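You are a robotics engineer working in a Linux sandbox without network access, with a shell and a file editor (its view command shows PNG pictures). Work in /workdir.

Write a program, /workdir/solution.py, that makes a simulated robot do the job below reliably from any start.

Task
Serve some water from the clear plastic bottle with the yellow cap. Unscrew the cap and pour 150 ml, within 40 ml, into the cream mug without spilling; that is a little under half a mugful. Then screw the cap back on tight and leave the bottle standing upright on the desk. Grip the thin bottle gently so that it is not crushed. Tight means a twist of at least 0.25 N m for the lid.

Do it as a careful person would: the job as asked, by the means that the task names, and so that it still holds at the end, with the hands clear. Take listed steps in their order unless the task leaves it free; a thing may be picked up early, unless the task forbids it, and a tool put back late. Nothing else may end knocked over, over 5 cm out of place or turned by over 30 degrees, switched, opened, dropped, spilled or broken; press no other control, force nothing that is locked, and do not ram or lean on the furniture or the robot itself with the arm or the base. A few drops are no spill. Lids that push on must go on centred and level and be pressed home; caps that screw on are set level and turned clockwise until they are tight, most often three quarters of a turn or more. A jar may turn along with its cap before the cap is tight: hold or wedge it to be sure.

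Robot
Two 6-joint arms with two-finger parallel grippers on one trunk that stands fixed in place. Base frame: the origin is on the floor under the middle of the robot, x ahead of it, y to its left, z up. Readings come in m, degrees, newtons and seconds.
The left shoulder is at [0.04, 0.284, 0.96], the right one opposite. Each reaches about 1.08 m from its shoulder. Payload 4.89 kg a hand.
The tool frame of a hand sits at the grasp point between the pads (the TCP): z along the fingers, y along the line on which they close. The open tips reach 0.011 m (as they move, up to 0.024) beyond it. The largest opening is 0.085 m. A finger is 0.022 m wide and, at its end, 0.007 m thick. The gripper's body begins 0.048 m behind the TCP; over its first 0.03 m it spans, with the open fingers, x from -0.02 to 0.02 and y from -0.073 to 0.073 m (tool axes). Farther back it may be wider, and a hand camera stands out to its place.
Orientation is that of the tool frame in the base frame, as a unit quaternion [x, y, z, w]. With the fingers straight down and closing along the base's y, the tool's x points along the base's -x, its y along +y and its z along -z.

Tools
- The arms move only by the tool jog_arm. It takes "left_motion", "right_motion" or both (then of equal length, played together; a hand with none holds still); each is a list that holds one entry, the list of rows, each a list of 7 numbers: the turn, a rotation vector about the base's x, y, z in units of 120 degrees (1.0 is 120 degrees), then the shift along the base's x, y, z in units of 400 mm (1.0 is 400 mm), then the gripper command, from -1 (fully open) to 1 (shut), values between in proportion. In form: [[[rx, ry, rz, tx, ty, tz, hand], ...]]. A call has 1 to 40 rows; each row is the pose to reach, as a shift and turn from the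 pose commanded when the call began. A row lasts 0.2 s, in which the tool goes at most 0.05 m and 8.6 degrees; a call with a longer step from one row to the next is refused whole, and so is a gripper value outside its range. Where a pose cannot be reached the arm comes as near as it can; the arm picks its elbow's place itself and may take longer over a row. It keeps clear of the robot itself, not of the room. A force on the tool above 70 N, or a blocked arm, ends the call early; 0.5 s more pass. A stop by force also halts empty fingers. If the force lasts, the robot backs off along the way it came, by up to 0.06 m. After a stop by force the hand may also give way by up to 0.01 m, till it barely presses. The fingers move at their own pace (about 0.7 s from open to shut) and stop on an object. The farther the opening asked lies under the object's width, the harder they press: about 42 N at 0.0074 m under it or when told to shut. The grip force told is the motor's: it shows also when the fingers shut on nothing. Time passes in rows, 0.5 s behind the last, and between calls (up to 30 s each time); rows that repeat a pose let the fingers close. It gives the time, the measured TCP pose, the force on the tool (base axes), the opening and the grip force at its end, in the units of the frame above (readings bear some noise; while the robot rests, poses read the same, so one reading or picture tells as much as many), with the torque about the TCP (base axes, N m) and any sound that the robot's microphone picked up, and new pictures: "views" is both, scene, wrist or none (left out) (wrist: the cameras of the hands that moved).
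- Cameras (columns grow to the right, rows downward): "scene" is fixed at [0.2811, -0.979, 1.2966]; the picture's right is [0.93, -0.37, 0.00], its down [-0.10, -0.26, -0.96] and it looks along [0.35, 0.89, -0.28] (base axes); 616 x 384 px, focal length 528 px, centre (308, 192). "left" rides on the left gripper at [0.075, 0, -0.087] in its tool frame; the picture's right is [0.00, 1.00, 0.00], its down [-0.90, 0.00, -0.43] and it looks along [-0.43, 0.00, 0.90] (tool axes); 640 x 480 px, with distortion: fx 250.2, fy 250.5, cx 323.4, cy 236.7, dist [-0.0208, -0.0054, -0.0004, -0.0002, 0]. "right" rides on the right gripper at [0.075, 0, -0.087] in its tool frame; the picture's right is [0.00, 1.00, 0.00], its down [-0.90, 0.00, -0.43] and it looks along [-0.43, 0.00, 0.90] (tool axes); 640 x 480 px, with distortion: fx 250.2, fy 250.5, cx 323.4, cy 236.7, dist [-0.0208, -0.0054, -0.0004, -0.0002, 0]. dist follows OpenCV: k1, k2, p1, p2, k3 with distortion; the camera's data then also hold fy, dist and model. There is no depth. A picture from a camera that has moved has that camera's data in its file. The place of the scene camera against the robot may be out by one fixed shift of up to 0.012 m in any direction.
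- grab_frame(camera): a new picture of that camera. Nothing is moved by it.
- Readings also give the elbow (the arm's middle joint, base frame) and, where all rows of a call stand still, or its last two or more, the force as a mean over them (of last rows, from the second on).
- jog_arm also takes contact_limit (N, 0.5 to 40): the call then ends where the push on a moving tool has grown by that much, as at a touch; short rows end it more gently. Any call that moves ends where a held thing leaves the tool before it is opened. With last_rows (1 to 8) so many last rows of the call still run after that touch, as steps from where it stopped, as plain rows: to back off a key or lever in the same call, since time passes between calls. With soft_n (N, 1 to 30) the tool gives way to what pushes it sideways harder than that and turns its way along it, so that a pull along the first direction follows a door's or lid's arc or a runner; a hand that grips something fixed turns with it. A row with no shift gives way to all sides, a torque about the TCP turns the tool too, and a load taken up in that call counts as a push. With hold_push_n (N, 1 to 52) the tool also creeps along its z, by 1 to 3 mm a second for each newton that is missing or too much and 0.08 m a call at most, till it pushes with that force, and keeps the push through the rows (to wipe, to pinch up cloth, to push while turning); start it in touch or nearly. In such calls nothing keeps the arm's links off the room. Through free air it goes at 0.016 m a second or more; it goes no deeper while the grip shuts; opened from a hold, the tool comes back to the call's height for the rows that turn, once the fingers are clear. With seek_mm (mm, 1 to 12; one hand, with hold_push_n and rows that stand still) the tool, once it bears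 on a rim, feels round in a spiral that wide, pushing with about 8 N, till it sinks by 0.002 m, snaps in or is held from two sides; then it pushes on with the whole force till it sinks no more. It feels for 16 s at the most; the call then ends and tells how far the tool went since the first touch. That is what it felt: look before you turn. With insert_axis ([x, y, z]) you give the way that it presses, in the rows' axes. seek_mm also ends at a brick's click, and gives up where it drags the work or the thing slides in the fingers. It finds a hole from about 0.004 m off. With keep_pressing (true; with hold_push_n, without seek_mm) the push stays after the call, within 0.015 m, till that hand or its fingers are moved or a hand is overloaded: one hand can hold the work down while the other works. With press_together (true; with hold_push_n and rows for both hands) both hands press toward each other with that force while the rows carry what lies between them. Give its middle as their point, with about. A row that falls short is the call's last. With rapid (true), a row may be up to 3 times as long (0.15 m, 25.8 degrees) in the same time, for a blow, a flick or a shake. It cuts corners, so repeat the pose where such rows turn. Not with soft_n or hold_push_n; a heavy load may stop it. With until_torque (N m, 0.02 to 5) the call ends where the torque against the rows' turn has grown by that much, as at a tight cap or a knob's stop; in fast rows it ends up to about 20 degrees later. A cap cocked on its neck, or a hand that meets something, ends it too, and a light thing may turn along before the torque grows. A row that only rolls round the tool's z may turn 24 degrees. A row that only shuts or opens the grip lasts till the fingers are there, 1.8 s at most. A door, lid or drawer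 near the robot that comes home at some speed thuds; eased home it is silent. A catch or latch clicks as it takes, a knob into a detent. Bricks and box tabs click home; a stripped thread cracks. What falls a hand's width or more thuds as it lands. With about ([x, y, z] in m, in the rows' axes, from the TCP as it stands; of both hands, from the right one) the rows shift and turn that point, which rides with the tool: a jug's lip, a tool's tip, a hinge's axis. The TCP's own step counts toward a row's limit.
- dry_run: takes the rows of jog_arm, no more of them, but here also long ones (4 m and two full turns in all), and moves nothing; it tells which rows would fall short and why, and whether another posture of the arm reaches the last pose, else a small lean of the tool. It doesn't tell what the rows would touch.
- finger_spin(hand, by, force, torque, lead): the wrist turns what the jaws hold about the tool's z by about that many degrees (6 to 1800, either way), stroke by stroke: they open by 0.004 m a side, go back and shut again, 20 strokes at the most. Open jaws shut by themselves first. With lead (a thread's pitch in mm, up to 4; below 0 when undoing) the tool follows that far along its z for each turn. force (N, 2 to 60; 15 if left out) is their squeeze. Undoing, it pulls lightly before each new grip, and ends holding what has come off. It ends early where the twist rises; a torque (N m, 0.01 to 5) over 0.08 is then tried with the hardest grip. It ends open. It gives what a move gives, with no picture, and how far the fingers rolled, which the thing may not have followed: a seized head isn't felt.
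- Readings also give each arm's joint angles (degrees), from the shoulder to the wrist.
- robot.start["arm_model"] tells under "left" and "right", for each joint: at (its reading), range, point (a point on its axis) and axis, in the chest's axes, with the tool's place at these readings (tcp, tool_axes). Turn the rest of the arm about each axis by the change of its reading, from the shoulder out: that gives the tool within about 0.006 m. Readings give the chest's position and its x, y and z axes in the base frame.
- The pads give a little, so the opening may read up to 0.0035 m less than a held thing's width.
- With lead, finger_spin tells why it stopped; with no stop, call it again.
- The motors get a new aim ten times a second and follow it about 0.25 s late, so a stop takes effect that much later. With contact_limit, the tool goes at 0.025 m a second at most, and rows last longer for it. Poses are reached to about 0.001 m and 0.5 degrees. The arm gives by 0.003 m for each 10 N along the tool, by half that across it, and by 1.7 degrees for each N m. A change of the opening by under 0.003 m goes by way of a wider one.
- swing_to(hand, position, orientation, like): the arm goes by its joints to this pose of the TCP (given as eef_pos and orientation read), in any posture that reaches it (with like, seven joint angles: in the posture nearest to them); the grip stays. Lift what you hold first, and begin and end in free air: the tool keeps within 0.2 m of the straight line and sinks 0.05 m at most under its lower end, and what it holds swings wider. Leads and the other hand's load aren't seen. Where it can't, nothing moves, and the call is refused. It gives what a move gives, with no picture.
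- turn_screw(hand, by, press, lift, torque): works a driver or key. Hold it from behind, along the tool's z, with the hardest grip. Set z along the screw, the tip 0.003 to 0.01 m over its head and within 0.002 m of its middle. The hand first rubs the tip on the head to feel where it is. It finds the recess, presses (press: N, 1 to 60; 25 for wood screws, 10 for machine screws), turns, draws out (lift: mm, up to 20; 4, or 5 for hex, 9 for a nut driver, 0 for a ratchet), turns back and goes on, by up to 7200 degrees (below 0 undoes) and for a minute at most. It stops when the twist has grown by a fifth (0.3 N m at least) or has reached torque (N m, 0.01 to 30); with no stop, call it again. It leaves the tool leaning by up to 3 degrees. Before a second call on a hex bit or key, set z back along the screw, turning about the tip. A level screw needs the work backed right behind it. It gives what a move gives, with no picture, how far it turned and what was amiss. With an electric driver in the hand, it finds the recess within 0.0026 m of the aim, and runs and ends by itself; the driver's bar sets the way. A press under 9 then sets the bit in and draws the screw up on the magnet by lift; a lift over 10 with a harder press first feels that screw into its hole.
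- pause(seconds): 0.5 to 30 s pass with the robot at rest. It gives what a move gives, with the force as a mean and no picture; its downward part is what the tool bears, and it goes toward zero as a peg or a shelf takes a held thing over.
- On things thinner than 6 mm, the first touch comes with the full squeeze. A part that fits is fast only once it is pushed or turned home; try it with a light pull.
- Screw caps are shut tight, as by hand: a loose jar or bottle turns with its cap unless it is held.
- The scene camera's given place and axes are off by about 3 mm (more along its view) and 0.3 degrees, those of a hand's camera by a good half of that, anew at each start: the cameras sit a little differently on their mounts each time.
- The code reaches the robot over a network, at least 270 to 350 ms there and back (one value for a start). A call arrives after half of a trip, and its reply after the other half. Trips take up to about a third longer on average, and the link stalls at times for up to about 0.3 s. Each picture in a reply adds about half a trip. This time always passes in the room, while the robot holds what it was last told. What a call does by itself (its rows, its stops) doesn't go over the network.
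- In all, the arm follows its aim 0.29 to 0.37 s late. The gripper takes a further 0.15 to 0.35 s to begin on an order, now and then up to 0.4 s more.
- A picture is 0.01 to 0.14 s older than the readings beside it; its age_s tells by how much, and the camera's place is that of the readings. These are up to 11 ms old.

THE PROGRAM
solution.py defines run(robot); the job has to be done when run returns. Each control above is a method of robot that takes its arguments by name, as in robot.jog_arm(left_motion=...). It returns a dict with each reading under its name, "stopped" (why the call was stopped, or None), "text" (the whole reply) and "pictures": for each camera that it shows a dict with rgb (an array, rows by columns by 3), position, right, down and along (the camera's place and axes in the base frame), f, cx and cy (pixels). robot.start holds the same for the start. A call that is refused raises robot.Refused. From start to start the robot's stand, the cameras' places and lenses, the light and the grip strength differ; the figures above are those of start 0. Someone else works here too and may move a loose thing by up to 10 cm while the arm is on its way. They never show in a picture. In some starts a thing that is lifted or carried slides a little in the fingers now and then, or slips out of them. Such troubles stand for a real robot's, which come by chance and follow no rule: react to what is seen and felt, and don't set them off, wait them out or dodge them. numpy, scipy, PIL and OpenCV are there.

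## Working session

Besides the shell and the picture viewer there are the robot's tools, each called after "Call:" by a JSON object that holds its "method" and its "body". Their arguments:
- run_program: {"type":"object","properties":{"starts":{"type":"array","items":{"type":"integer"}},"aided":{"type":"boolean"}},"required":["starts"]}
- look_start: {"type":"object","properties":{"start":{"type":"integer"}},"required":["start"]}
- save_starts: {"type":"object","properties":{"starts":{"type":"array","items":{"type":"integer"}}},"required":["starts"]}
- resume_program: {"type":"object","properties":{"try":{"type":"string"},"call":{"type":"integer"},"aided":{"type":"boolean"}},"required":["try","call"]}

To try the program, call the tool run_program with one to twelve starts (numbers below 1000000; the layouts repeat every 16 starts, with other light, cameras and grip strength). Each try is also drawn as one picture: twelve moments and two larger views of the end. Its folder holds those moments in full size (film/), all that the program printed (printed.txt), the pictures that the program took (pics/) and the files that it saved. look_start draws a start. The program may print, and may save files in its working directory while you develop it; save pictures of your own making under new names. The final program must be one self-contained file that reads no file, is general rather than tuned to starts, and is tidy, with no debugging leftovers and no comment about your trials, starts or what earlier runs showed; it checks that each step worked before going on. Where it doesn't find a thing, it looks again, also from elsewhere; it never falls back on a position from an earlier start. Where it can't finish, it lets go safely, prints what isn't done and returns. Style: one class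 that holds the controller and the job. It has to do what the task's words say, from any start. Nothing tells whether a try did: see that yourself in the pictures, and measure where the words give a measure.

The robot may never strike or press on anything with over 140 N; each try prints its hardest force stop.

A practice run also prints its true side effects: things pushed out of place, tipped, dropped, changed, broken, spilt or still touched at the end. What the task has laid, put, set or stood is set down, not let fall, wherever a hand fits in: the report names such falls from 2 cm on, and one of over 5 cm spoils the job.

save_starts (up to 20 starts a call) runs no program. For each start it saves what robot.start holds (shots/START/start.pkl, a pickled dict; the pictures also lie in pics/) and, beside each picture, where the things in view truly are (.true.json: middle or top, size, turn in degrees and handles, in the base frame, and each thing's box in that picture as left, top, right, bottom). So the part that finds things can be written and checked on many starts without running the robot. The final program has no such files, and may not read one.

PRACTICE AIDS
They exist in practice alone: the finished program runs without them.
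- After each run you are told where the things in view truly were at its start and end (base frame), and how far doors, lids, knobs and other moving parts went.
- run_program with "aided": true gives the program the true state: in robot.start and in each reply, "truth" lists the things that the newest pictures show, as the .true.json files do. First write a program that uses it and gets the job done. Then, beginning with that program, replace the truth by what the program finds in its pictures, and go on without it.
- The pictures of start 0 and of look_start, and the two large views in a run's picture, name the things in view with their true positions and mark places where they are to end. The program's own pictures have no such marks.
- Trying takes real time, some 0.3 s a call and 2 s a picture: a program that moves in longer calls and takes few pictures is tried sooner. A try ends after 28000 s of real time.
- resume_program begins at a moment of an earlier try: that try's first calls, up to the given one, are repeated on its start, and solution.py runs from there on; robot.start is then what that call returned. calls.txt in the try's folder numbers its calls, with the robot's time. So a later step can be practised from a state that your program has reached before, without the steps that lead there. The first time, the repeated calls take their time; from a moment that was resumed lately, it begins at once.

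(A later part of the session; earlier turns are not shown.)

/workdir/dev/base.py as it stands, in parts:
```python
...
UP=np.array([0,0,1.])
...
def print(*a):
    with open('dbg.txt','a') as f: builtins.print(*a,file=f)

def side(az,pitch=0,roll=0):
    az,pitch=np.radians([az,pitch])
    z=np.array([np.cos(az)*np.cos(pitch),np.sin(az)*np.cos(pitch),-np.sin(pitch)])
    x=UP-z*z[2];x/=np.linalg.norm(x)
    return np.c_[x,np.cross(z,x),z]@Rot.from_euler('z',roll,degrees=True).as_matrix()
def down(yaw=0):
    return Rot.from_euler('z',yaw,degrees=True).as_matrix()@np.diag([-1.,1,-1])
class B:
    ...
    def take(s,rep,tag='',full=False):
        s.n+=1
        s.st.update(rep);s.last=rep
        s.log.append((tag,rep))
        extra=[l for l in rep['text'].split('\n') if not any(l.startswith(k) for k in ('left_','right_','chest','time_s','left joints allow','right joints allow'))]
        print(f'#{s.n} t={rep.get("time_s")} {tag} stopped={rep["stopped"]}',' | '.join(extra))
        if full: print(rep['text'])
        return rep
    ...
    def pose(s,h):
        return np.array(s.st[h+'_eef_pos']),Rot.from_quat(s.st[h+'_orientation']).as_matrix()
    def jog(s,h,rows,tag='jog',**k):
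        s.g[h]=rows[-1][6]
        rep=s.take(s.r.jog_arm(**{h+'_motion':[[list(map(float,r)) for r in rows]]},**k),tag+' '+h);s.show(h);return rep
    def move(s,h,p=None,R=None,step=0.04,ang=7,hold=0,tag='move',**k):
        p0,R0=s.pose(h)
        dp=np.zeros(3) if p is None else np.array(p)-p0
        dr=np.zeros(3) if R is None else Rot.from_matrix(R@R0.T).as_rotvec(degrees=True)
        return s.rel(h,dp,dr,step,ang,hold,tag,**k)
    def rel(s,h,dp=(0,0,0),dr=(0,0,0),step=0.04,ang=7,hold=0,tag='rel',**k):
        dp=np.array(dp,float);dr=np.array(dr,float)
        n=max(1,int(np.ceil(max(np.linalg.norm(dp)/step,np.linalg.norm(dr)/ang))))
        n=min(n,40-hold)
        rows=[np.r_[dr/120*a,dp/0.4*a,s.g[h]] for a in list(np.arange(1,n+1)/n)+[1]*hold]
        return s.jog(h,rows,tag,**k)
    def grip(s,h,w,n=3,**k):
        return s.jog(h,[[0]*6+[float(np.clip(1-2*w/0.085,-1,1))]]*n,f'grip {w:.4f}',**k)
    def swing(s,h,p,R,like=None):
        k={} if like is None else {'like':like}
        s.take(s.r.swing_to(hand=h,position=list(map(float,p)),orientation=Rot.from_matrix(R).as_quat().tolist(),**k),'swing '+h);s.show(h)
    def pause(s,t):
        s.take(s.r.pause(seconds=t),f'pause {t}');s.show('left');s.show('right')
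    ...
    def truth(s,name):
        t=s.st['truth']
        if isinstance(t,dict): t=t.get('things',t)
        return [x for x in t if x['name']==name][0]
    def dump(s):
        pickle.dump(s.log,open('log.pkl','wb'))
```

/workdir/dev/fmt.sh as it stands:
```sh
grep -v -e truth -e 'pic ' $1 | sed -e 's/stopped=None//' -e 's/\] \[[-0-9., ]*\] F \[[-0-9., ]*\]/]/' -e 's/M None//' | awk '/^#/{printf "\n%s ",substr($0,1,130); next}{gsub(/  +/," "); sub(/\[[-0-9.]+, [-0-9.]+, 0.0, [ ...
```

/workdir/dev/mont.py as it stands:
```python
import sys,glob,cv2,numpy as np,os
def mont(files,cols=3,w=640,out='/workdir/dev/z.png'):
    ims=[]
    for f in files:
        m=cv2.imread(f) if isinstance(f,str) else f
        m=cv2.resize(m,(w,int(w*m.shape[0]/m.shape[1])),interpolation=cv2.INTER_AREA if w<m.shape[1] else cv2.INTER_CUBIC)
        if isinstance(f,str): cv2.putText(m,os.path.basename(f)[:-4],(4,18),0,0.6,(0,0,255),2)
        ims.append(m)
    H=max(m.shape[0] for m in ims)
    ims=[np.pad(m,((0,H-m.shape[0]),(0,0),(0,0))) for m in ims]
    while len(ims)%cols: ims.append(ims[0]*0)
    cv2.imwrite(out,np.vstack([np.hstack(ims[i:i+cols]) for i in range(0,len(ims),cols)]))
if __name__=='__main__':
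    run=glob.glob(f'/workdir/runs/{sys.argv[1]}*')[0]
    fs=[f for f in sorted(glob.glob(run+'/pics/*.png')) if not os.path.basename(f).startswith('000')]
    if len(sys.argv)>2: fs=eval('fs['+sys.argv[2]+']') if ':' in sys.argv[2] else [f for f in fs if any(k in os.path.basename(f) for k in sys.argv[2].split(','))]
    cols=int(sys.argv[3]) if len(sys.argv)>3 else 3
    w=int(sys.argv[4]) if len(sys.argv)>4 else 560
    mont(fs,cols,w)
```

Call:
{"method": "run_program", "body": {"starts": [1], "aided": true}}

```text
start 1: the program ran to its end; ended at 210 s after 91 calls; force stops 0; side effects: spilled 158 ml or g; bottle is still touched; bottle/cap is still touched; something was spilt; picture: runs/008_start1/film.png
truly, at the start (base frame, m): water bottle middle [0.8, 0.0, 0.856], turned 0.0 degrees; mug middle [0.74, 0.212, 0.797], turned -90.0 degrees; lid middle [0.8, 0.0, 0.96], turned 0.0 degrees
truly, at the end (base frame, m): water bottle middle [0.682, -0.019, 0.858], turned 14.0 degrees; mug middle [0.74, 0.212, 0.797], turned -90.0 degrees; lid middle [0.74, 0.342, 1.001], turned 117.0 degrees; tape end middle [0.927, -0.121, 0.756], slid to 0.0 (shut 0.0, open 0.09); tape dispenser middle [0.962, 0.037, 0.776], turned -90.0 degrees; empty tape core middle [0.972, 0.033, 0.787], turned 100.0 degrees; tape spindle middle [0.972, 0.037, 0.787], turned 90.0 degrees; clear tape roll middle [0.951, -0.122, 0.756], turned -90.0 degrees; front right aerial middle [1.02, 0.403, 0.82], turned to -16.2 degrees (shut 0.0, open -75.0); network plug middle [1.026, 0.479, 0.779], turned -99.0 degrees; pairing button middle [1.077, 0.428, 0.814], slid to -0.0 (shut 0.0, open 0.002); wi-fi button middle [1.082, 0.455, 0.814], slid to -0.0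 (shut 0.0, open 0.002); right aerial middle [1.108, 0.362, 0.824], turned to -5.1 degrees (shut 0.0, open -75.0); router power button middle [1.051, 0.544, 0.779], slid to -0.0 (shut 0.0, open 0.002); sticky note middle [1.09, 0.515, 0.814], turned -88.0 degrees; router power plug middle [1.048, 0.573, 0.777], turned -99.0 degrees
truly, parts that move: tape end slides from 0 (shut) to 90 (open) mm: 0 at the start, 0 to 0 on the way, 0 at the end; cable flap turns from 0 (shut) to 100 (open) degrees: 27 at the start, 27 to 27 on the way, 27 at the end; front right aerial turns from 0 (shut) to -75 (open) degrees: -16.2 at the start, -16.2 to -16.2 on the way, -16.2 at the end; pairing button slides from 0 (shut) to 2 (open) mm: -0 at the start, -0 to -0 on the way, -0 at the end; wi-fi button slides from 0 (shut) to 2 (open) mm: -0 at the start, -0 to -0 on the way, -0 at the end; right aerial turns from 0 (shut) to -75 (open) degrees: -5.1 at the start, -5.1 to -5.1 on the way, -5.1 at the end; router power button slides from 0 (shut) to 2 (open) mm: -0 at the start, -0 to -0 on the way, -0 at the end
```

```bash
cd /workdir; bash dev/fmt.sh $(ls -d runs/* | tail -1)/dbg.txt | sed -e 's/left \[[^|]*| right/right/' | cut -c1-260 | tail -n +14
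```

```text
#17 t=34.7 move left    left [0.6797, -0.0201, 1.0294] T [0.01, -0.02, 0.01] w 0.0852 g 0.1 j6 25.2] | T [('wat', [0.68, -0.02, 0.856], 0.0, 0), ('mug', [0.74, 0.212, 0.797], -90.0, 0), ('lid', [0.68, -0.02, 0.96], 0.0, 0)] |
#19 t=39.5 move left    left [0.6802, -0.0193, 1.0305] T [-0.01, 0.0, 0.04] w 0.0852 g 0.0 j6 -54.7] | T [('wat', [0.68, -0.02, 0.856], 0.0, 0), ('mug', [0.74, 0.212, 0.797], -90.0, 0), ('lid', [0.68, -0.02, 0.96], 0.0, 0)] |
#21 t=43.8 move left    left [0.68, -0.0207, 1.03] T [0.01, 0.01, -0.02] w 0.0852 g 0.1 j6 -145.1] | T [('wat', [0.68, -0.02, 0.856], 0.0, 0), ('mug', [0.74, 0.212, 0.797], -90.0, 0), ('lid', [0.68, -0.02, 0.96], 0.0, 0)] |
#23 t=46.5 grip 0.0450 left    left [0.6799, -0.0207, 1.0301] M [-0.12, -0.08, 0.1] T [0.01, -0.03, -0.01] w 0.0452 g 0.0 j6 -145.0] |
#24 t=48.8 move left    left [0.68, -0.0207, 0.9738] T [-0.04, -0.05, 0.01] w 0.0452 g 0.0 j6 -145.0] | T [('wat', [0.68, -0.02, 0.856], 0.0, 0), ('mug', [0.74, 0.212, 0.797], -90.0, 0), ('lid', [0.68, -0.02, 0.96], 0.0, 0)] |
#26 t=51.6 grip 0.0000 left    left [0.6794, -0.0202, 0.9739] M [-0.25, 0.4, 0.27] T [0.03, -0.01, 0.02] w 0.0317 g 49.7 j6 -145.0] | T [('wat', [0.68, -0.02, 0.856], 0.0, 0), ('mug', [0.74, 0.212, 0.797], -90.0, 0), ('lid', [0.68, -0.02, 0.96], 0.0, 0)] |
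#28 t=55.1 rel left    left [0.6796, -0.0203, 0.974] T [0.0, -0.01, -0.27] w 0.0317 g 49.9 j6 -115.2] |
#29 t=60.9 rel left    left [0.6798, -0.02, 0.977] T [0.04, -0.03, -0.02] w 0.0317 g 49.6 j6 170.3] | T [('wat', [0.68, -0.02, 0.856], 15.0, 0), ('mug', [0.74, 0.212, 0.797], -90.0, 0), ('lid', [0.68, -0.02, 0.963], -45.0, 0)] |
#31 t=65.5 rel left    left [0.6801, -0.0202, 1.0073] T [0.0, -0.01, -0.01] w 0.0317 g 50.3 j6 170.1] | T [('wat', [0.68, -0.02, 0.856], 15.0, 0), ('mug', [0.74, 0.212, 0.797], -90.0, 0), ('lid', [0.68, -0.02, 0.993], -45.0, 0)] |
#33 t=70.1 move left    left [0.6802, -0.0203, 1.0068] T [-0.01, 0.02, 0.01] w 0.0317 g 49.8 j6 65.4] |
#34 t=74.0 move left    left [0.7398, 0.3418, 1.011] T [-0.03, -0.02, -0.01] w 0.0312 g 50.4 j6 -65.1] | T [('wat', [0.68, -0.02, 0.856], 15.0, 0), ('mug', [0.74, 0.212, 0.797], -90.0, 0), ('lid', [0.74, 0.342, 1.001], 116.0, 0)] |
#36 t=77.5 rel right    right [0.6806, -0.0205, 0.8698] T [0.0, 0.0, 0.02] w 0.0603 g 8.5 j6 0.0] |
#37 t=82.3 pause 4    right [0.6806, -0.0205, 0.8698] M [-0.1, -0.09, -4.93] T [0.0, 0.03, 0.0] w 0.0603 g 8.2 j6 0.0] |
#38 t=85.7 move right    right [0.8082, 0.0951, 0.8716] T [0.0, -0.02, -0.03] w 0.0603 g 8.5 j6 0.0] | T [('wat', [0.808, 0.095, 0.871], 15.0, 0), ('mug', [0.74, 0.212, 0.797], -90.0, 0), ('lid', [0.74, 0.342, 1.001], 116.0, 0)] |
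#40 t=93.6 path right    right [0.8071, 0.0957, 0.8622] T [0.08, 0.05, 0.02] w 0.0603 g 8.8 j6 -61.9] |
#41 t=98.5 pause 4    right [0.8072, 0.0955, 0.8621] M [0.04, 0.09, -4.71] T [0.06, 0.05, 0.0] w 0.0603 g 9.1 j6 -61.9] | T [('wat', [0.808, 0.095, 0.861], 23.0, 62), ('mug', [0.74, 0.212, 0.797], -90.0, 0), ('lid', [0.74, 0.342, 1.001], 116.0, 0)] |
#43 t=101.7 tilt 64 right    right [0.8059, 0.0967, 0.8609] M [0.14, -0.14, -4.74] T [0.06, 0.05, -0.01] w 0.0603 g 8.5 j6 -64.0] |
#44 t=104.7 pause    right [0.8059, 0.0967, 0.8609] M [-0.02, -0.21, -4.76] T [0.1, 0.03, 0.0] w 0.0603 g 8.7 j6 -64.0] |
#45 t=107.3 tilt 66 right    right [0.8057, 0.0987, 0.8593] M [-0.05, 0.23, -4.89] T [0.08, 0.04, 0.01] w 0.0603 g 8.7 j6 -66.1] |
#46 t=110.1 pause    right [0.8057, 0.0987, 0.8593] M [-0.02, -0.05, -4.72] T [0.08, 0.05, -0.01] w 0.0603 g 9.1 j6 -66.1] |
#47 t=112.8 tilt 68 right    right [0.8059, 0.0982, 0.8602] M [-0.08, -0.03, -4.89] T [0.12, 0.05, 0.02] w 0.0603 g 9.2 j6 -68.1] |
#48 t=115.7 pause    right [0.8059, 0.0982, 0.8602] M [0.12, 0.04, -4.78] T [0.06, 0.03, -0.01] w 0.0603 g 9.0 j6 -68.1] |
#49 t=118.3 tilt 70 right    right [0.807, 0.096, 0.8598] M [0.04, -0.01, -4.9] T [0.11, 0.09, -0.03] w 0.0603 g 9.1 j6 -70.1] |
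#50 t=121.2 pause    right [0.807, 0.096, 0.8598] M [0.11, -0.04, -4.55] T [0.09, 0.06, 0.05] w 0.0603 g 9.2 j6 -70.1] |
#51 t=123.7 tilt 72 right    right [0.8073, 0.096, 0.8601] M [-0.05, 0.02, -4.64] T [0.1, 0.05, 0.0] w 0.0603 g 8.7 j6 -72.0] |
#52 t=126.7 pause    right [0.8073, 0.096, 0.8602] M [-0.04, -0.13, -4.72] T [0.1, 0.07, 0.06] w 0.0603 g 9.3 j6 -72.0] | T [('wat', [0.808, 0.096, 0.86], 25.0, 72), ('mug', [0.74, 0.212, 0.797], -90.0, 0), ('lid', [0.74, 0.342, 1.001], 116.0, 0)] |
#56 t=131.0 tilt 74 right    right [0.8076, 0.095, 0.8621] M [0.0, -0.11, -4.36] T [0.11, 0.07, -0.02] w 0.0603 g 9.1 j6 -74.0] |
#57 t=133.9 pause    right [0.8075, 0.095, 0.8621] M [0.15, 0.07, -4.56] T [0.11, 0.06, -0.04] w 0.0603 g 8.6 j6 -74.0] |
#58 t=136.4 tilt 76 right    right [0.8076, 0.0946, 0.862] M [-0.3, -0.08, -4.29] T [0.11, 0.07, 0.0] w 0.0603 g 9.5 j6 -76.0] |
#59 t=139.3 pause    right [0.8076, 0.0946, 0.862] M [0.07, -0.26, -4.32] T [0.12, 0.06, 0.0] w 0.0603 g 9.1 j6 -76.0] | T [('wat', [0.808, 0.094, 0.862], 26.0, 76), ('mug', [0.74, 0.212, 0.797], -90.0, 0), ('lid', [0.74, 0.342, 1.001], 116.0, 0)] |
#63 t=143.7 tilt 77 right    right [0.808, 0.0929, 0.8634] M [-0.02, -0.08, -4.21] T [0.06, 0.02, -0.03] w 0.0603 g 9.4 j6 -77.2] |
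#64 t=146.6 pause    right [0.808, 0.0929, 0.8634] M [-0.14, -0.15, -4.12] T [0.1, 0.08, 0.0] w 0.0603 g 9.5 j6 -77.2] |
#65 t=149.2 tilt 78 right    right [0.8085, 0.0941, 0.863] M [-0.16, 0.12, -4.25] T [0.1, 0.06, 0.01] w 0.0603 g 9.2 j6 -78.0] |
#66 t=152.1 pause    right [0.8085, 0.0941, 0.8631] M [0.01, 0.0, -4.18] T [0.14, 0.06, 0.02] w 0.0603 g 9.1 j6 -78.0] |
#67 t=154.7 tilt 79 right    right [0.8087, 0.0942, 0.8639] M [0.0, 0.0, -3.89] T [0.1, 0.05, -0.02] w 0.0603 g 9.0 j6 -78.9] |
#68 t=157.6 pause    right [0.8087, 0.0942, 0.8639] M [-0.08, -0.21, -3.86] T [0.1, 0.08, -0.02] w 0.0603 g 9.2 j6 -78.9] | T [('wat', [0.809, 0.094, 0.864], 27.0, 79), ('mug', [0.74, 0.212, 0.797], -90.0, 0), ('lid', [0.74, 0.342, 1.001], 116.0, 0)] |
#72 t=161.9 tilt 80 right    right [0.8086, 0.0927, 0.8645] M [-0.07, 0.01, -3.68] T [0.09, 0.06, 0.02] w 0.0603 g 8.6 j6 -79.7] |
#73 t=164.8 pause    right [0.8086, 0.0927, 0.8645] M [-0.01, 0.05, -3.75] T [0.1, 0.05, 0.0] w 0.0603 g 8.8 j6 -79.7] |
#74 t=167.3 tilt 81 right    right [0.8083, 0.0935, 0.8654] M [0.01, 0.02, -3.76] T [0.09, 0.06, 0.0] w 0.0603 g 9.2 j6 -81.2] |
#75 t=170.2 pause    right [0.8082, 0.0935, 0.8653] M [0.02, -0.21, -3.82] T [0.11, 0.05, 0.02] w 0.0603 g 8.9 j6 -81.2] | T [('wat', [0.809, 0.093, 0.865], 28.0, 81), ('mug', [0.74, 0.212, 0.797], -90.0, 0), ('lid', [0.74, 0.342, 1.001], 116.0, 0)] |
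#79 t=174.6 tilt 82 right    right [0.8085, 0.0935, 0.866] M [-0.02, 0.03, -3.49] T [0.1, 0.05, -0.01] w 0.0603 g 9.1 j6 -81.9] |
#80 t=177.6 pause    right [0.8084, 0.0935, 0.866] M [-0.16, -0.07, -3.45] T [0.1, 0.04, 0.02] w 0.0603 g 9.1 j6 -81.9] |
#81 t=180.2 tilt 83 right    right [0.8094, 0.0924, 0.8665] M [-0.29, 0.24, -3.38] T [0.08, 0.04, -0.01] w 0.0603 g 8.6 j6 -83.2] |
#82 t=183.1 pause    right [0.8094, 0.0924, 0.8666] M [-0.05, -0.09, -3.34] T [0.08, 0.05, 0.01] w 0.0603 g 8.3 j6 -83.2] |
#83 t=185.8 tilt 84 right    right [0.8083, 0.0932, 0.8691] M [-0.11, -0.04, -3.18] T [0.07, 0.05, -0.01] w 0.0603 g 8.6 j6 -84.0] |
#84 t=188.7 pause    right [0.8083, 0.0932, 0.8692] M [-0.03, 0.0, -2.99] T [0.05, 0.02, 0.02] w 0.0603 g 8.6 j6 -84.0] |
#85 t=191.7 pause    right [0.8083, 0.0932, 0.8692] M [-0.17, -0.07, -2.81] T [0.09, 0.05, -0.03] w 0.0603 g 9.0 j6 -84.0] |
#86 t=198.7 path right    right [0.8072, 0.0943, 0.8719] T [-0.03, 0.05, 0.02] w 0.0603 g 8.1 j6 -0.3] |
#87 t=203.6 pause 4    right [0.8072, 0.0943, 0.8715] M [-0.01, -0.06, -2.98] T [0.0, 0.01, -0.02] w 0.0603 g 8.1 j6 -0.4] | T [('wat', [0.807, 0.094, 0.865], 15.0, 1), ('mug', [0.74, 0.212, 0.797], -90.0, 0), ('lid', [0.74, 0.342, 1.001], 117.0, 0)] |
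#89 t=207.8 move right    right [0.6807, -0.0193, 0.8628] T [0.08, 0.02, -0.04] w 0.0603 g 8.5 j6 0.5] |
#90 t=209.2 rel right stopped=stopped in row 3 (right hand): the force on the tool changed by as much as was asked; the commanded   right [0.6811, -0.0195, 0.8623] T [-0.02, 0.02, -0.01] w 0.0603 g 8.4 j6 0.4] | T [('wat', [0.682, -0.019, 0.858], 14.0, 1), ('m
```

```bash
cd /workdir; ls runs/008_start1/pics/*.png | xargs -n1 basename | tr '\n' ' '; python3 dev/mont.py 008 -11:-2 3 620;  bash dev/fmt.sh runs/008_start1/dbg.txt | cut -c1-200 | sed -n 7,14p
```

```text
000_left.png 000_right.png 000_scene.png 004_right.png 006_right.png 008_right.png 016_right.png 023_left.png 025_left.png 028_left.png 032_left.png 034_left.png 039_left.png 041_left.png 045_left.png 051_left.png 055_left.png 070_left.png 071_right.png 072_scene.png 078_left.png 079_right.png 080_scene.png 089_left.png 090_right.png 091_scene.png 097_left.png 098_right.png 099_scene.png 111_left.png 114_left.png #9 t=15.4 grip 0.0585 right    right [0.8009, 0.0004, 0.8403] M [0.34, -0.05, 0.17] T [0.01, 0.0, -0.04] w 0.0616 g 15.4 j6 0.0] |
#10 t=17.2 rel right    right [0.8002, 0.0002, 0.8602] T [-0.02, 0.01, -0.03] w 0.0616 g 15.5 j6 0.0] |
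#11 t=19.5 move right    right [0.6805, -0.0189, 0.8595] T [0.01, 0.01, -0.02] w 0.0616 g 15.5 j6 0.0] |
#12 t=23.4 pause 3    left [0.5791, 0.2458, 1.1329] M [-0.06, 0.13, 0.21] T [-0.02, 0.01, -0.01] w 0.0852 g 0.0 j6 4.4] | right [0.6803, -0.019, 0.86] M [0.11, 0.1, -4.94] T [-0.01, 0.0, 0.02] w 0.061
#14 t=26.7 rel right stopped=stopped in row 9 (right hand): the force on the tool changed by as much as was asked; the commanded p  right [0.6804, -0.0198, 0.8404] T [0.02, -0.03, -0.03] w 0.0616 g 15
#15 t=28.8 grip 0.0680 right    right [0.6804, -0.0198, 0.8404] M [-0.25, -0.14, -1.0] T [-0.02, -0.01, 0.0] w 0.0685 g 0.1 j6 0.0] |
#16 t=31.1 grip 0.0585 right    right [0.6804, -0.0199, 0.8405] M [-0.05, -0.25, -0.12] T [0.0, -0.04, 0.0] w 0.0615 g 15.2 j6 0.0] |
#17 t=34.7 move left    left [0.6797, -0.0201, 1.0294] T [0.01, -0.02, 0.01] w 0.0852 g 0.1 j6 25.2] | T [('wat', [0.68, -0.02, 0.856], 0.0, 0), ('mug', [0.74, 0.212, 0.797], -90.0, 0), ('lid', [0.68,
```

View /workdir/dev/z.png

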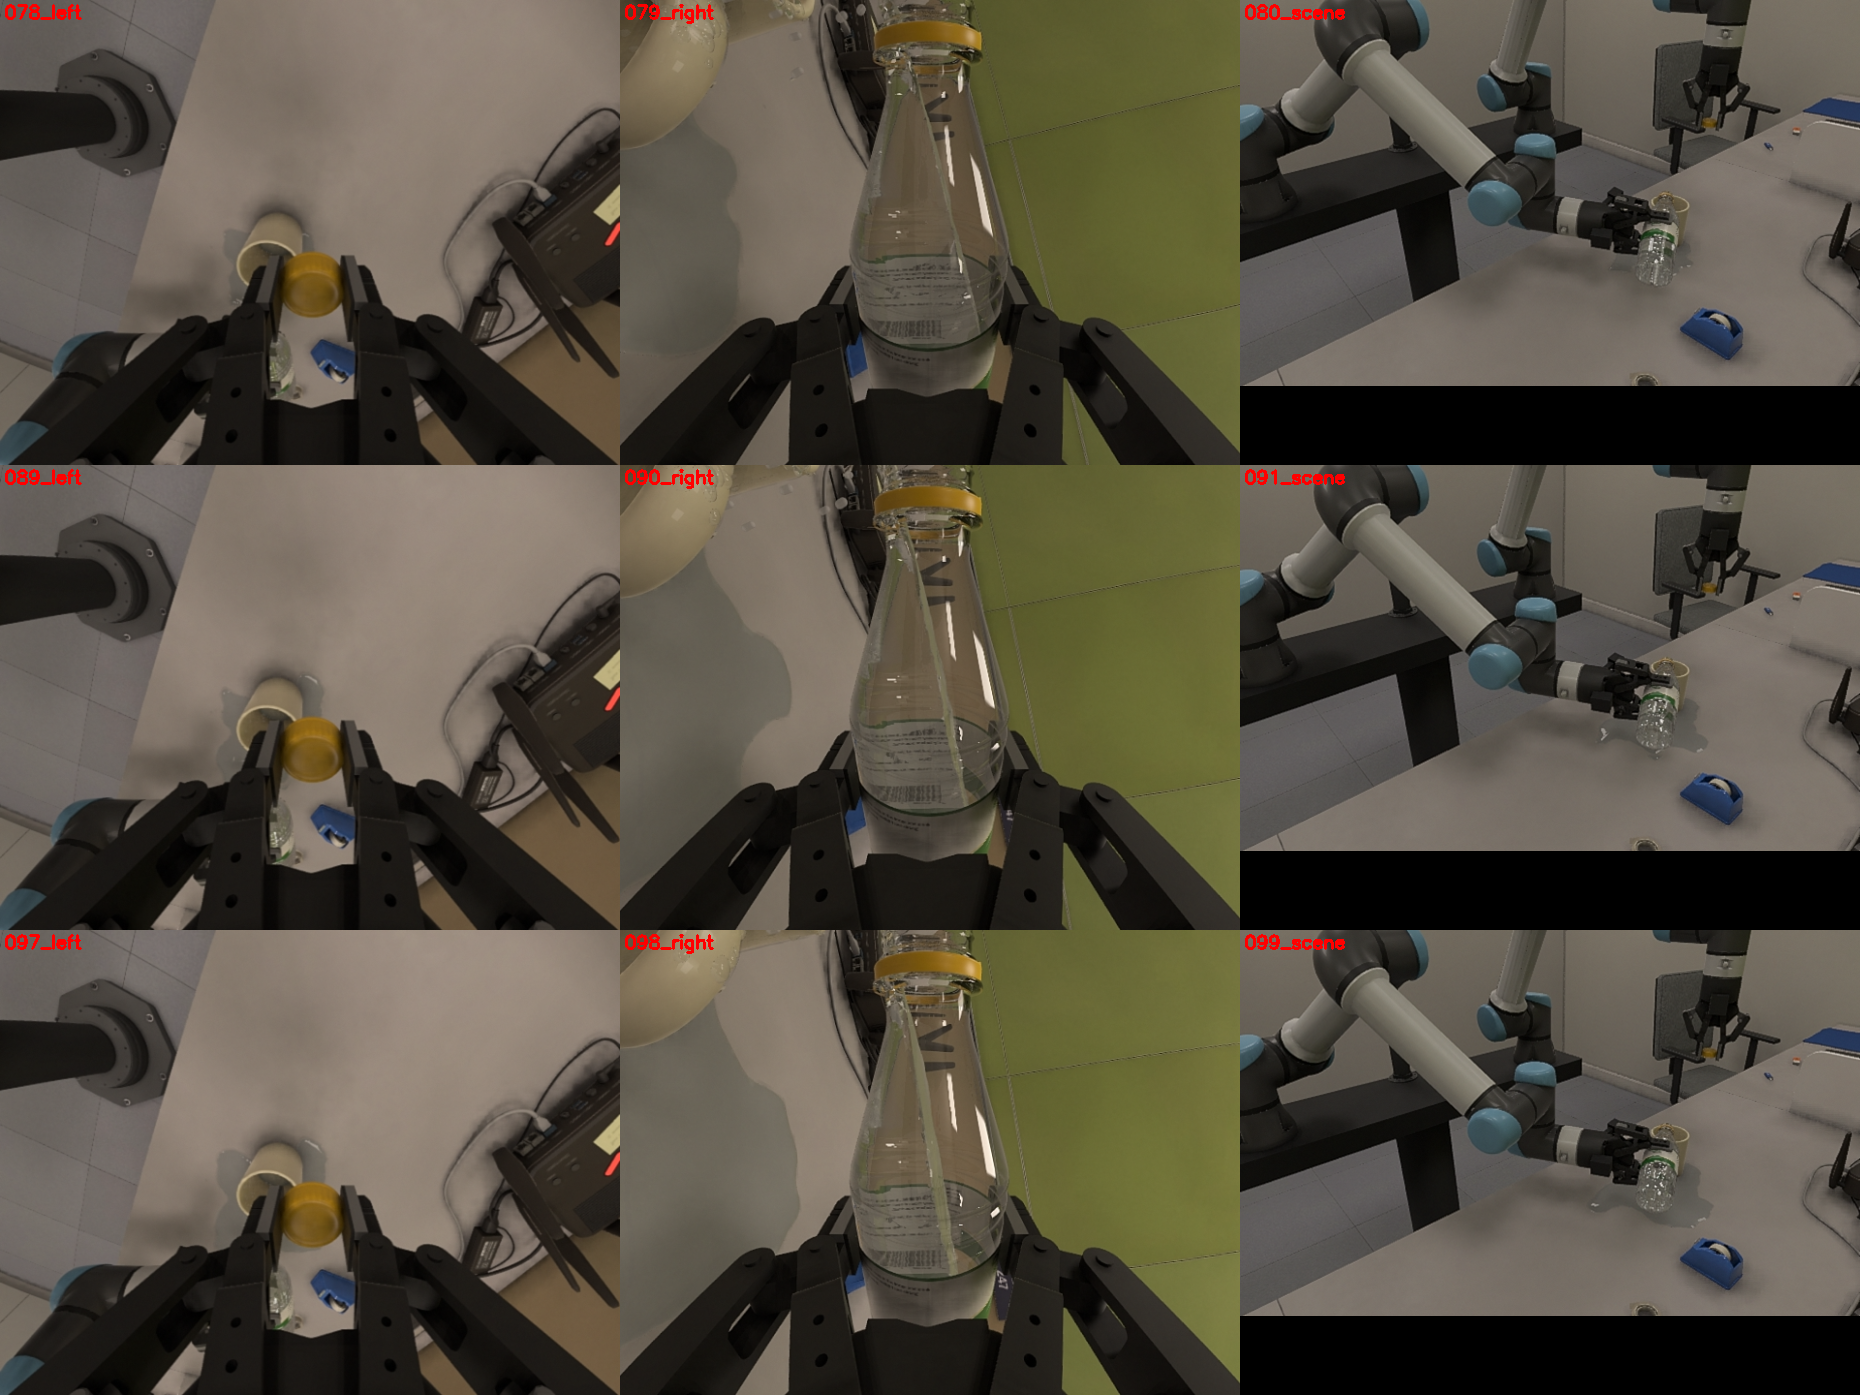

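```bash
cd /workdir; python3 -c "
import pickle
L=pickle.load(open('runs/008_start1/log.pkl','rb'))
for i,(t,r) in enumerate(L[13:42]):
    if 'right_width' in r: print(i+14,t,r['time_s'],r['right_eef_pos'],r['right_width'],r['right_grasp_force'],r['right_contact_force'],r['right_wrist_torque'],'| L',r['left_width'],r['left_grasp_force'],[k for k in r if not k.startswith(('left','right','chest')) and k not in ('stopped','text','time_s','truth','pictures')])
"; python3 dev/mont.py 008 016_,039_,041_,045_,051_,071_ 3 620
```

```text
14 rel right 26.7 [0.6804, -0.0198, 0.8404] 0.0616 15.8 [-0.4, -0.1, -3.0] [0.02, -0.03, -0.03] | L 0.0852 0.0 ['stopped in row 9 (right hand)']
15 grip 0.0680 right 28.8 [0.6804, -0.0198, 0.8404] 0.0685 0.1 [-0.4, 0.4, 0.0] [-0.02, -0.01, 0.0] | L 0.0852 0.0 []
16 grip 0.0585 right 31.1 [0.6804, -0.0199, 0.8405] 0.0615 15.2 [0.2, -0.6, 0.2] [0.0, -0.04, 0.0] | L 0.0852 0.2 []
17 move left 34.7 [0.6801, -0.0201, 0.8405] 0.0615 15.0 [-1.1, 1.3, -0.4] [0.07, -0.04, 0.0] | L 0.0852 0.1 []
19 move left 39.5 [0.68, -0.02, 0.8405] 0.0615 15.6 [-0.9, -0.6, 0.8] [0.05, 0.02, 0.01] | L 0.0852 0.0 []
21 move left 43.8 [0.68, -0.02, 0.8405] 0.0615 14.9 [0.9, 0.0, -0.1] [0.05, -0.02, -0.04] | L 0.0852 0.1 []
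23 grip 0.0450 left 46.5 [0.68, -0.02, 0.8405] 0.0615 14.1 [-0.2, 0.4, 0.3] [0.03, -0.03, -0.02] | L 0.0452 0.0 []
24 move left 48.8 [0.68, -0.02, 0.8405] 0.0615 15.1 [-1.3, -0.9, 0.1] [0.06, 0.0, -0.01] | L 0.0452 0.0 []
26 grip 0.0000 left 51.6 [0.68, -0.02, 0.8404] 0.0615 15.4 [-1.0, 0.2, 0.3] [-0.01, -0.03, 0.0] | L 0.0317 49.7 []
28 rel left 55.1 [0.6802, -0.0199, 0.8404] 0.0603 8.6 [0.2, -0.5, -0.5] [0.01, 0.01, 0.34] | L 0.0317 49.9 []
29 rel left 60.9 [0.68, -0.0199, 0.8404] 0.0603 8.9 [-0.1, 0.8, 0.0] [0.02, -0.07, 0.02] | L 0.0317 49.6 []
31 rel left 65.5 [0.68, -0.0199, 0.8404] 0.0603 9.2 [-0.2, 0.8, 0.6] [-0.03, -0.02, 0.01] | L 0.0317 50.3 []
33 move left 70.1 [0.68, -0.0199, 0.8404] 0.0603 8.5 [0.3, 0.0, 0.1] [0.03, -0.02, 0.05] | L 0.0317 49.8 []
34 move left 74.0 [0.68, -0.02, 0.8404] 0.0603 8.8 [-0.4, -2.0, -0.2] [0.04, 0.0, 0.0] | L 0.0312 50.4 []
36 rel right 77.5 [0.6806, -0.0205, 0.8698] 0.0603 8.5 [1.2, 0.4, -5.4] [0.0, 0.0, 0.02] | L 0.0312 49.5 []
37 pause 4 82.3 [0.6806, -0.0205, 0.8698] 0.0603 8.2 [-0.1, -0.1, -4.1] [0.0, 0.03, 0.0] | L 0.0312 50.3 []
38 move right 85.7 [0.8082, 0.0951, 0.8716] 0.0603 8.5 [-0.2, -0.5, -5.0] [0.0, -0.02, -0.03] | L 0.0312 49.9 []
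40 path right 93.6 [0.8071, 0.0957, 0.8622] 0.0603 8.8 [0.7, -0.4, -5.4] [0.08, 0.05, 0.02] | L 0.0312 49.8 []
41 pause 4 98.5 [0.8072, 0.0955, 0.8621] 0.0603 9.1 [0.0, 0.0, -4.8] [0.06, 0.05, 0.0] | L 0.0312 49.9 []
```

View /workdir/dev/z.png

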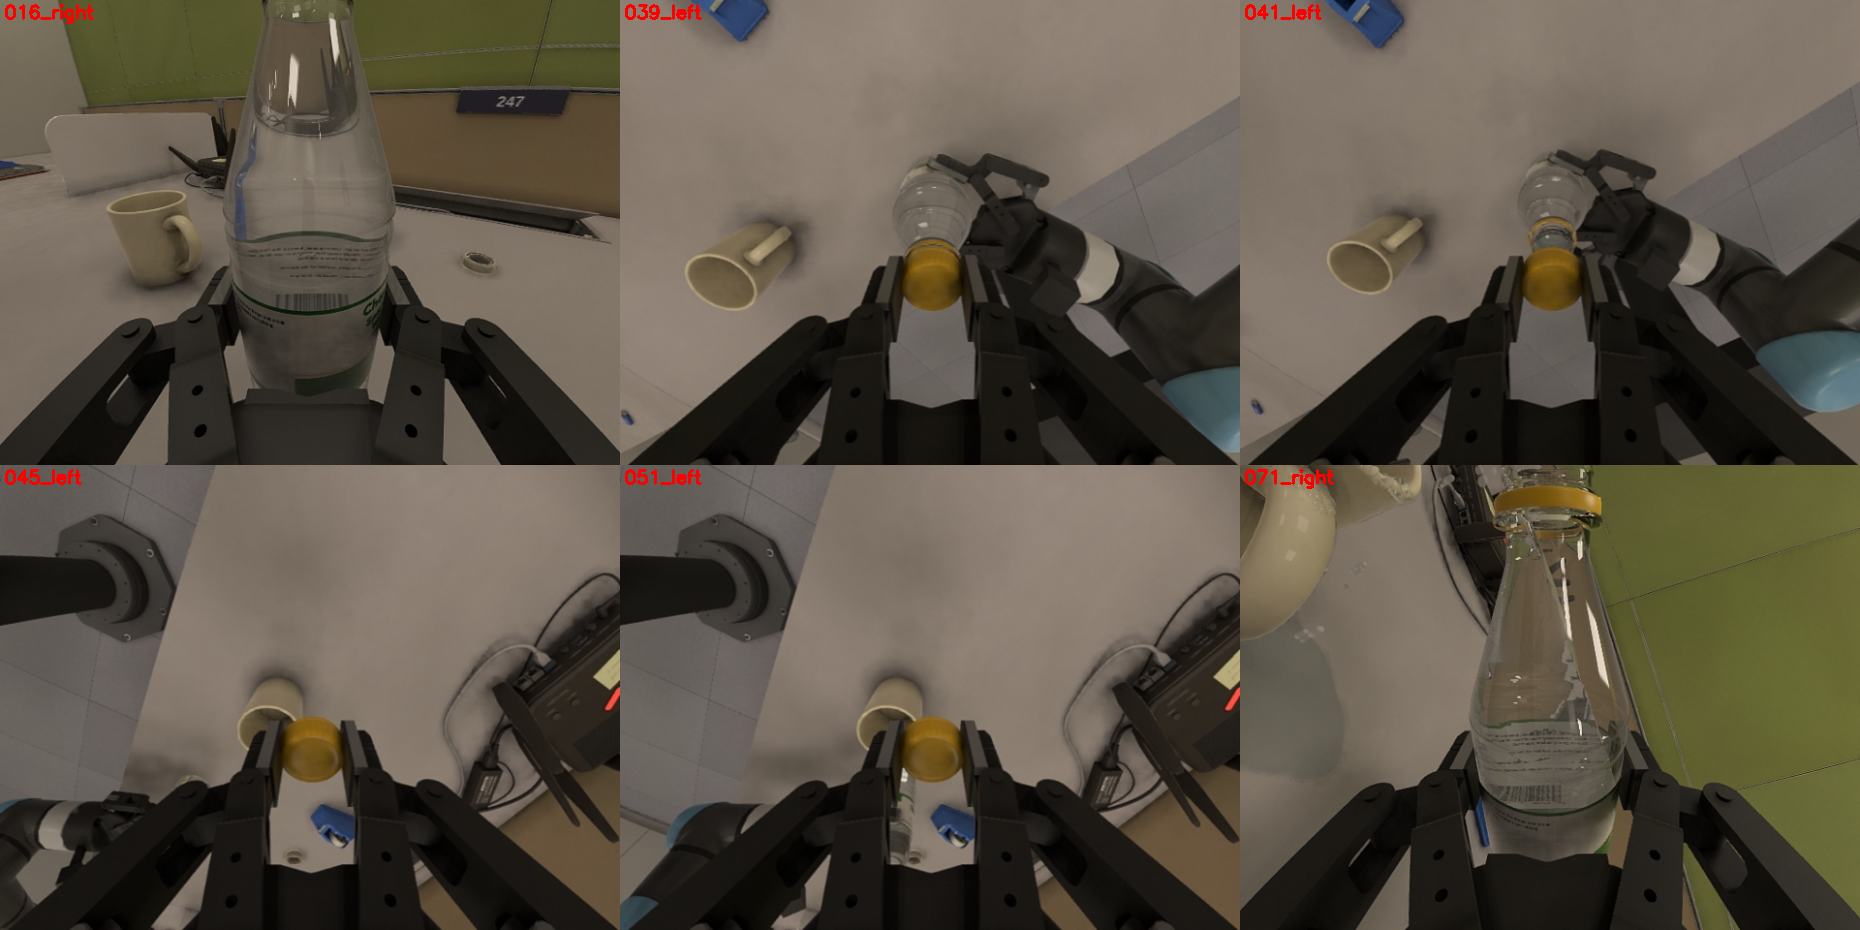

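```bash
cd /workdir; cat > dev/lib2.py <<'E'
def tr(s,cam='left'):
    s.take(s.r.grab_frame(camera=cam),'pic ')
    print('      T',[(x['name'][:3],x['centre'],x['yaw'],x['tilt']) for x in s.st['truth'] if x['name'] in ('lid','water bottle','mug')])
def path(s,h,poses,hold=0,tag='path',**k):
    p0,R0=s.pose(h)
    rows=[np.r_[Rot.from_matrix(R@R0.T).as_rotvec(degrees=True)/120,(p-p0)/0.4,s.g[h]] for p,R in list(poses)+[poses[-1]]*hold]
    return s.jog(h,rows,tag,**k)
def pour_pose(m,az,t,G,back0=0.0):
    R=side(az,0,-t)
    f=np.array([-np.sin(np.radians(az)),np.cos(np.radians(az)),0])
    h=np.interp(t,[0,30,45,60,66,72,82,90],[0.285,0.26,0.225,0.182,0.163,0.145,0.125,0.12])
    back=np.interp(t,[0,45,62],[0.125,0.05,back0])
    lip=m+UP*h-f*back
    sn,cs=np.sin(np.radians(t)),np.cos(np.radians(t))
    return lip-R[:,0]*(0.213-G)-0.0108*(f*cs-UP*sn),R
E
cat > dev/e7.py <<'E'
def run(robot):
    s=B(robot);AZ=35;G=0.11
    b=np.array(s.truth('water bottle')['centre']);b[2]=0.75
    R=side(AZ);z=R[:,2]
    s.swing('right',b-0.17*z+UP*0.25,R,[10,30,0,110,50,-70,0])
    s.move('right',b-0.12*z+UP*G,R)
    s.move('right',b+UP*G,R,step=0.02)
    s.grip('right',0.068)
    s.grip('right',0.057)
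    s.rel('right',[0,0,0.02],step=0.005)
    w=np.array([0.68,b[1]-0.02,0.75])
    s.move('right',w+UP*(G+0.02),step=0.02)
    s.rel('right',[0,0,-0.03],step=0.003,contact_limit=5)
    s.grip('right',0.068)
    s.grip('right',0.057)
    s.move('left',w+[0,0,0.28],down(-80))
    s.move('left',w+[0,0,0.28],down(-185));tr(s)
    c=np.array(s.truth('lid')['centre'])
    s.grip('left',0.045)
    s.move('left',c+[0,0,0.014],down(-185),step=0.01)
    s.grip('left',0)
    s.rel('left',[0,0,0],[0,0,30],ang=3)
    s.rel('left',[0,0,0.0033],[0,0,300],ang=12)
    s.rel('left',[0,0,0.03],step=0.002,contact_limit=6);tr(s)
    m=np.array(s.truth('mug')['centre']);m[2]=0.75
    s.move('left',None,down(40))
    s.move('left',m+[-0.08,0.2,0.26],down(0))
    s.rel('right',[0,0,0.03],step=0.005);s.pause(4)
    s.move('right',*pour_pose(m,60,0,G),step=0.015,ang=4)
    path(s,'right',[pour_pose(m,60,t,G) for t in np.linspace(2,58,29)]);s.pause(4);tr(s,'right')
    s.dump()
E
cat dev/base.py dev/lib2.py dev/e7.py > solution.py
```

```text
(no output)
```

Call:
{"method": "run_program", "body": {"starts": [2], "aided": true}}

```text
start 2: the program crashed; ended at 60 s after 26 calls; force stops 0; side effects: bottle is still touched; picture: runs/009_start2/film.png
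truly, at the start (base frame, m): water bottle middle [0.8, -0.05, 0.856], turned 0.0 degrees; mug middle [0.74, 0.162, 0.797], turned -90.0 degrees; lid middle [0.8, -0.05, 0.96], turned 0.0 degrees
truly, at the end (base frame, m): water bottle middle [0.715, -0.031, 0.858], turned 7.0 degrees; mug middle [0.74, 0.162, 0.797], turned -90.0 degrees; lid middle [0.682, -0.025, 0.956], turned 15.0 degrees; tape spindle middle [0.972, -0.013, 0.787], turned 90.0 degrees; empty tape core middle [0.972, -0.016, 0.787], turned 100.0 degrees; tape dispenser middle [0.962, -0.013, 0.776], turned -90.0 degrees; tape end middle [0.927, -0.171, 0.756], slid to 0.0 (shut 0.0, open 0.09); clear tape roll middle [0.951, -0.172, 0.756], turned -90.0 degrees; network cable middle [1.111, 0.065, 0.745]
truly, parts that move: cable flap turns from 0 (shut) to 100 (open) degrees: 27 at the start, 27 to 27 on the way, 27 at the end; tape end slides from 0 (shut) to 90 (open) mm: 0 at the start, 0 to 0 on the way, 0 at the end
Traceback (most recent call last):
  File "solution.py", line 108, in run
    path(s,'right',[pour_pose(m,60,t,G) for t in np.linspace(2,58,29)]);s.pause(4);tr(s,'right')
    ~~~~^^^^^^^^^^^^^^^^^^^^^^^^^^^^^^^^^^^^^^^^^^^^^^^^^^^^^^^^^^^^^^^
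  File "solution.py", line 70, in path
    return s.jog(h,rows,tag,**k)
           ~~~~~^^^^^^^^^^^^^^^^
  File "solution.py", line 35, in jog
    rep=s.take(s.r.jog_arm(**{h+'_motion':[[list(map(float,r)) for r in rows]]},**k),tag+' '+h);s.show(h);return rep
               ~~~~~~~~~~~^^^^^^^^^^^^^^^^^^^^^^^^^^^^^^^^^^^^^^^^^^^^^^^^^^^^^^^^^^
Refused: row 1 steps farther than a row can; nothing moved
```

```bash
cd /workdir; bash dev/fmt.sh $(ls -d runs/* | tail -1)/dbg.txt | sed -e 's/left \[[^|]*| right/right/' | cut -c1-260 | tail -n 14
```

```text
#10 t=22.7 grip 0.0570 right    right [0.6795, -0.0694, 0.8797] M [-1.54, 0.54, 1.87] T [0.14, 0.03, 0.05] w 0.0618 g 18.1 j6 0.7] |
#11 t=26.1 move left    left [0.679, -0.0711, 1.0295] T [0.02, 0.02, 0.03] w 0.0849 g 0.0 j6 -51.3] |
#12 t=30.1 move left    left [0.6811, -0.0689, 1.0304] T [0.01, 0.02, -0.01] w 0.0849 g 0.0 j6 -156.4] | T [('wat', [0.684, -0.07, 0.851], -23.0, 36), ('mug', [0.74, 0.162, 0.797], -90.0, 0), ('lid', [0.624, -0.086, 0.934], -23.0, 36)] |
#14 t=33.0 grip 0.0450 left    left [0.681, -0.0689, 1.0304] M [0.06, 0.18, -0.24] T [0.01, -0.02, -0.01] w 0.0452 g 0.1 j6 -156.8] |
#15 t=36.4 move left    left [0.6244, -0.085, 0.9496] T [0.0, 0.03, -0.01] w 0.0452 g 0.2 j6 -153.1] |
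#16 t=39.1 grip 0.0000 left    left [0.6243, -0.0854, 0.9492] M [0.2, -1.14, 0.85] T [-0.03, 0.01, -0.04] w 0.0325 g 41.1 j6 -153.1] |
#17 t=42.2 rel left    left [0.6243, -0.0887, 0.9503] T [-0.71, -0.22, -0.95] w 0.0313 g 41.0 j6 -124.9] |
#18 t=44.3 rel left stopped=stopped in row 6 (left hand): the held thing left the tool; the commanded pose is now the measured one  left [0.628, -0.0904, 0.9519] T [0.11, -0.43, 0.0] w 0.0335 g 40.9 j6 -75.2] |
#19 t=46.7 rel left stopped=stopped in row 8 (left hand): the force on the tool changed by as much as was asked; the commanded pos  left [0.6284, -0.0898, 0.9565] T [-0.1, -0.24, -0.25] w 0.0329 g 40.9 j6 -76.0] | T [('wat', [0.681, -0.065, 0.854], -6.0, 32), 
#21 t=49.0 move left stopped=stopped in row 5 (left hand): the held thing left the tool; the commanded pose is now the measured on  left [0.6296, -0.0918, 0.9581] T [0.08, -0.27, 0.11] w 0.0329 g 40.7 j6 -59.9] |
#22 t=50.4 move left stopped=stopped in row 3 (right hand): the held thing left the tool; the commanded pose is now the measured o  left [0.6318, -0.0641, 0.9663] T [0.47, -0.02, 0.09] w 0.0329 g 40.3 j6 -56.7] |
#23 t=52.6 rel right stopped=stopped in row 6 (right hand): the held thing left the tool; the commanded pose is now the measured o  right [0.6745, -0.0541, 0.9077] T [0.04, 0.01, 0.0] w 0.0566 g 0.2 j6 -1.5] |
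#24 t=57.5 pause 4    right [0.6744, -0.0537, 0.9066] M [-0.01, 0.1, 0.09] T [-0.01, 0.0, -0.05] w 0.0566 g 0.1 j6 -1.4] |
#25 t=59.8 move right stopped=stopped in row 7 (left hand): the held thing left the tool; the commanded pose is now the measured o  right [0.7195, -0.0136, 0.9143] T [0.13, -0.33, -0.08] w 0.0566 g 0.4 j6 1.6] |
```

```bash
cd /workdir; bash dev/fmt.sh runs/009_start2/dbg.txt | cut -c1-300 | head -n 11; grep -n 'stopped in' runs/009_start2/dbg.txt | head -2 | cut -c1-500
```

```text
#1 t=4.2 swing right    right [0.6609, -0.1477, 1.0] T [-0.01, 0.01, 0.0] w 0.0853 g 0.0 j6 -0.2] |
#2 t=6.0 move right    right [0.7021, -0.118, 0.8592] T [0.03, -0.01, 0.0] w 0.0853 g 0.1 j6 -0.1] |
#3 t=8.3 move right    right [0.8001, -0.0511, 0.8603] T [0.01, -0.04, 0.01] w 0.0853 g 0.1 j6 0.4] |
#4 t=10.4 grip 0.0680 right    right [0.7999, -0.0511, 0.8605] M [0.03, -0.16, 0.07] T [0.0, 0.02, -0.01] w 0.0683 g 0.0 j6 0.4] |
#5 t=12.4 grip 0.0570 right    right [0.7997, -0.0509, 0.8606] M [-0.06, 0.32, 0.41] T [-0.02, -0.05, 0.01] w 0.0614 g 19.2 j6 0.3] |
#6 t=14.2 rel right    right [0.7996, -0.0512, 0.8805] T [-0.01, 0.01, -0.04] w 0.0614 g 19.3 j6 0.3] |
#7 t=17.3 move right    right [0.6795, -0.069, 0.8789] T [-0.04, 0.09, 0.03] w 0.0622 g 21.4 j6 0.2] |
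#8 t=18.9 rel right stopped=stopped in row 3 (right hand): the force on the tool changed by as much as was asked; the commanded po  right [0.6805, -0.0692, 0.8791] T [0.05, -0.01, 0.0] w 0.0622 g 21.8 j6 0.6] |
#9 t=20.7 grip 0.0680 right    right [0.6801, -0.0692, 0.8794] M [-1.01, 0.21, 0.5] T [0.11, 0.04, 0.0] w 0.0688 g 1.8 j6 0.4] |
#10 t=22.7 grip 0.0570 right    right [0.6795, -0.0694, 0.8797] M [-1.54, 0.54, 1.87] T [0.14, 0.03, 0.05] w 0.0618 g 18.1 j6 0.7] |
15:#8 t=18.9 rel right stopped=stopped in row 3 (right hand): the force on the tool changed by as much as was asked; the commanded pose now lies on the row's line, as far along as the tool got stopped in row 3 (right hand): the force on the tool changed by as much as was asked; the commanded pose now lies on the row's line, as far along as the tool got
35:#18 t=44.3 rel left stopped=stopped in row 6 (left hand): the held thing left the tool; the commanded pose is now the measured one stopped in row 6 (left hand): the held thing left the tool; the commanded pose is now the measured one
```

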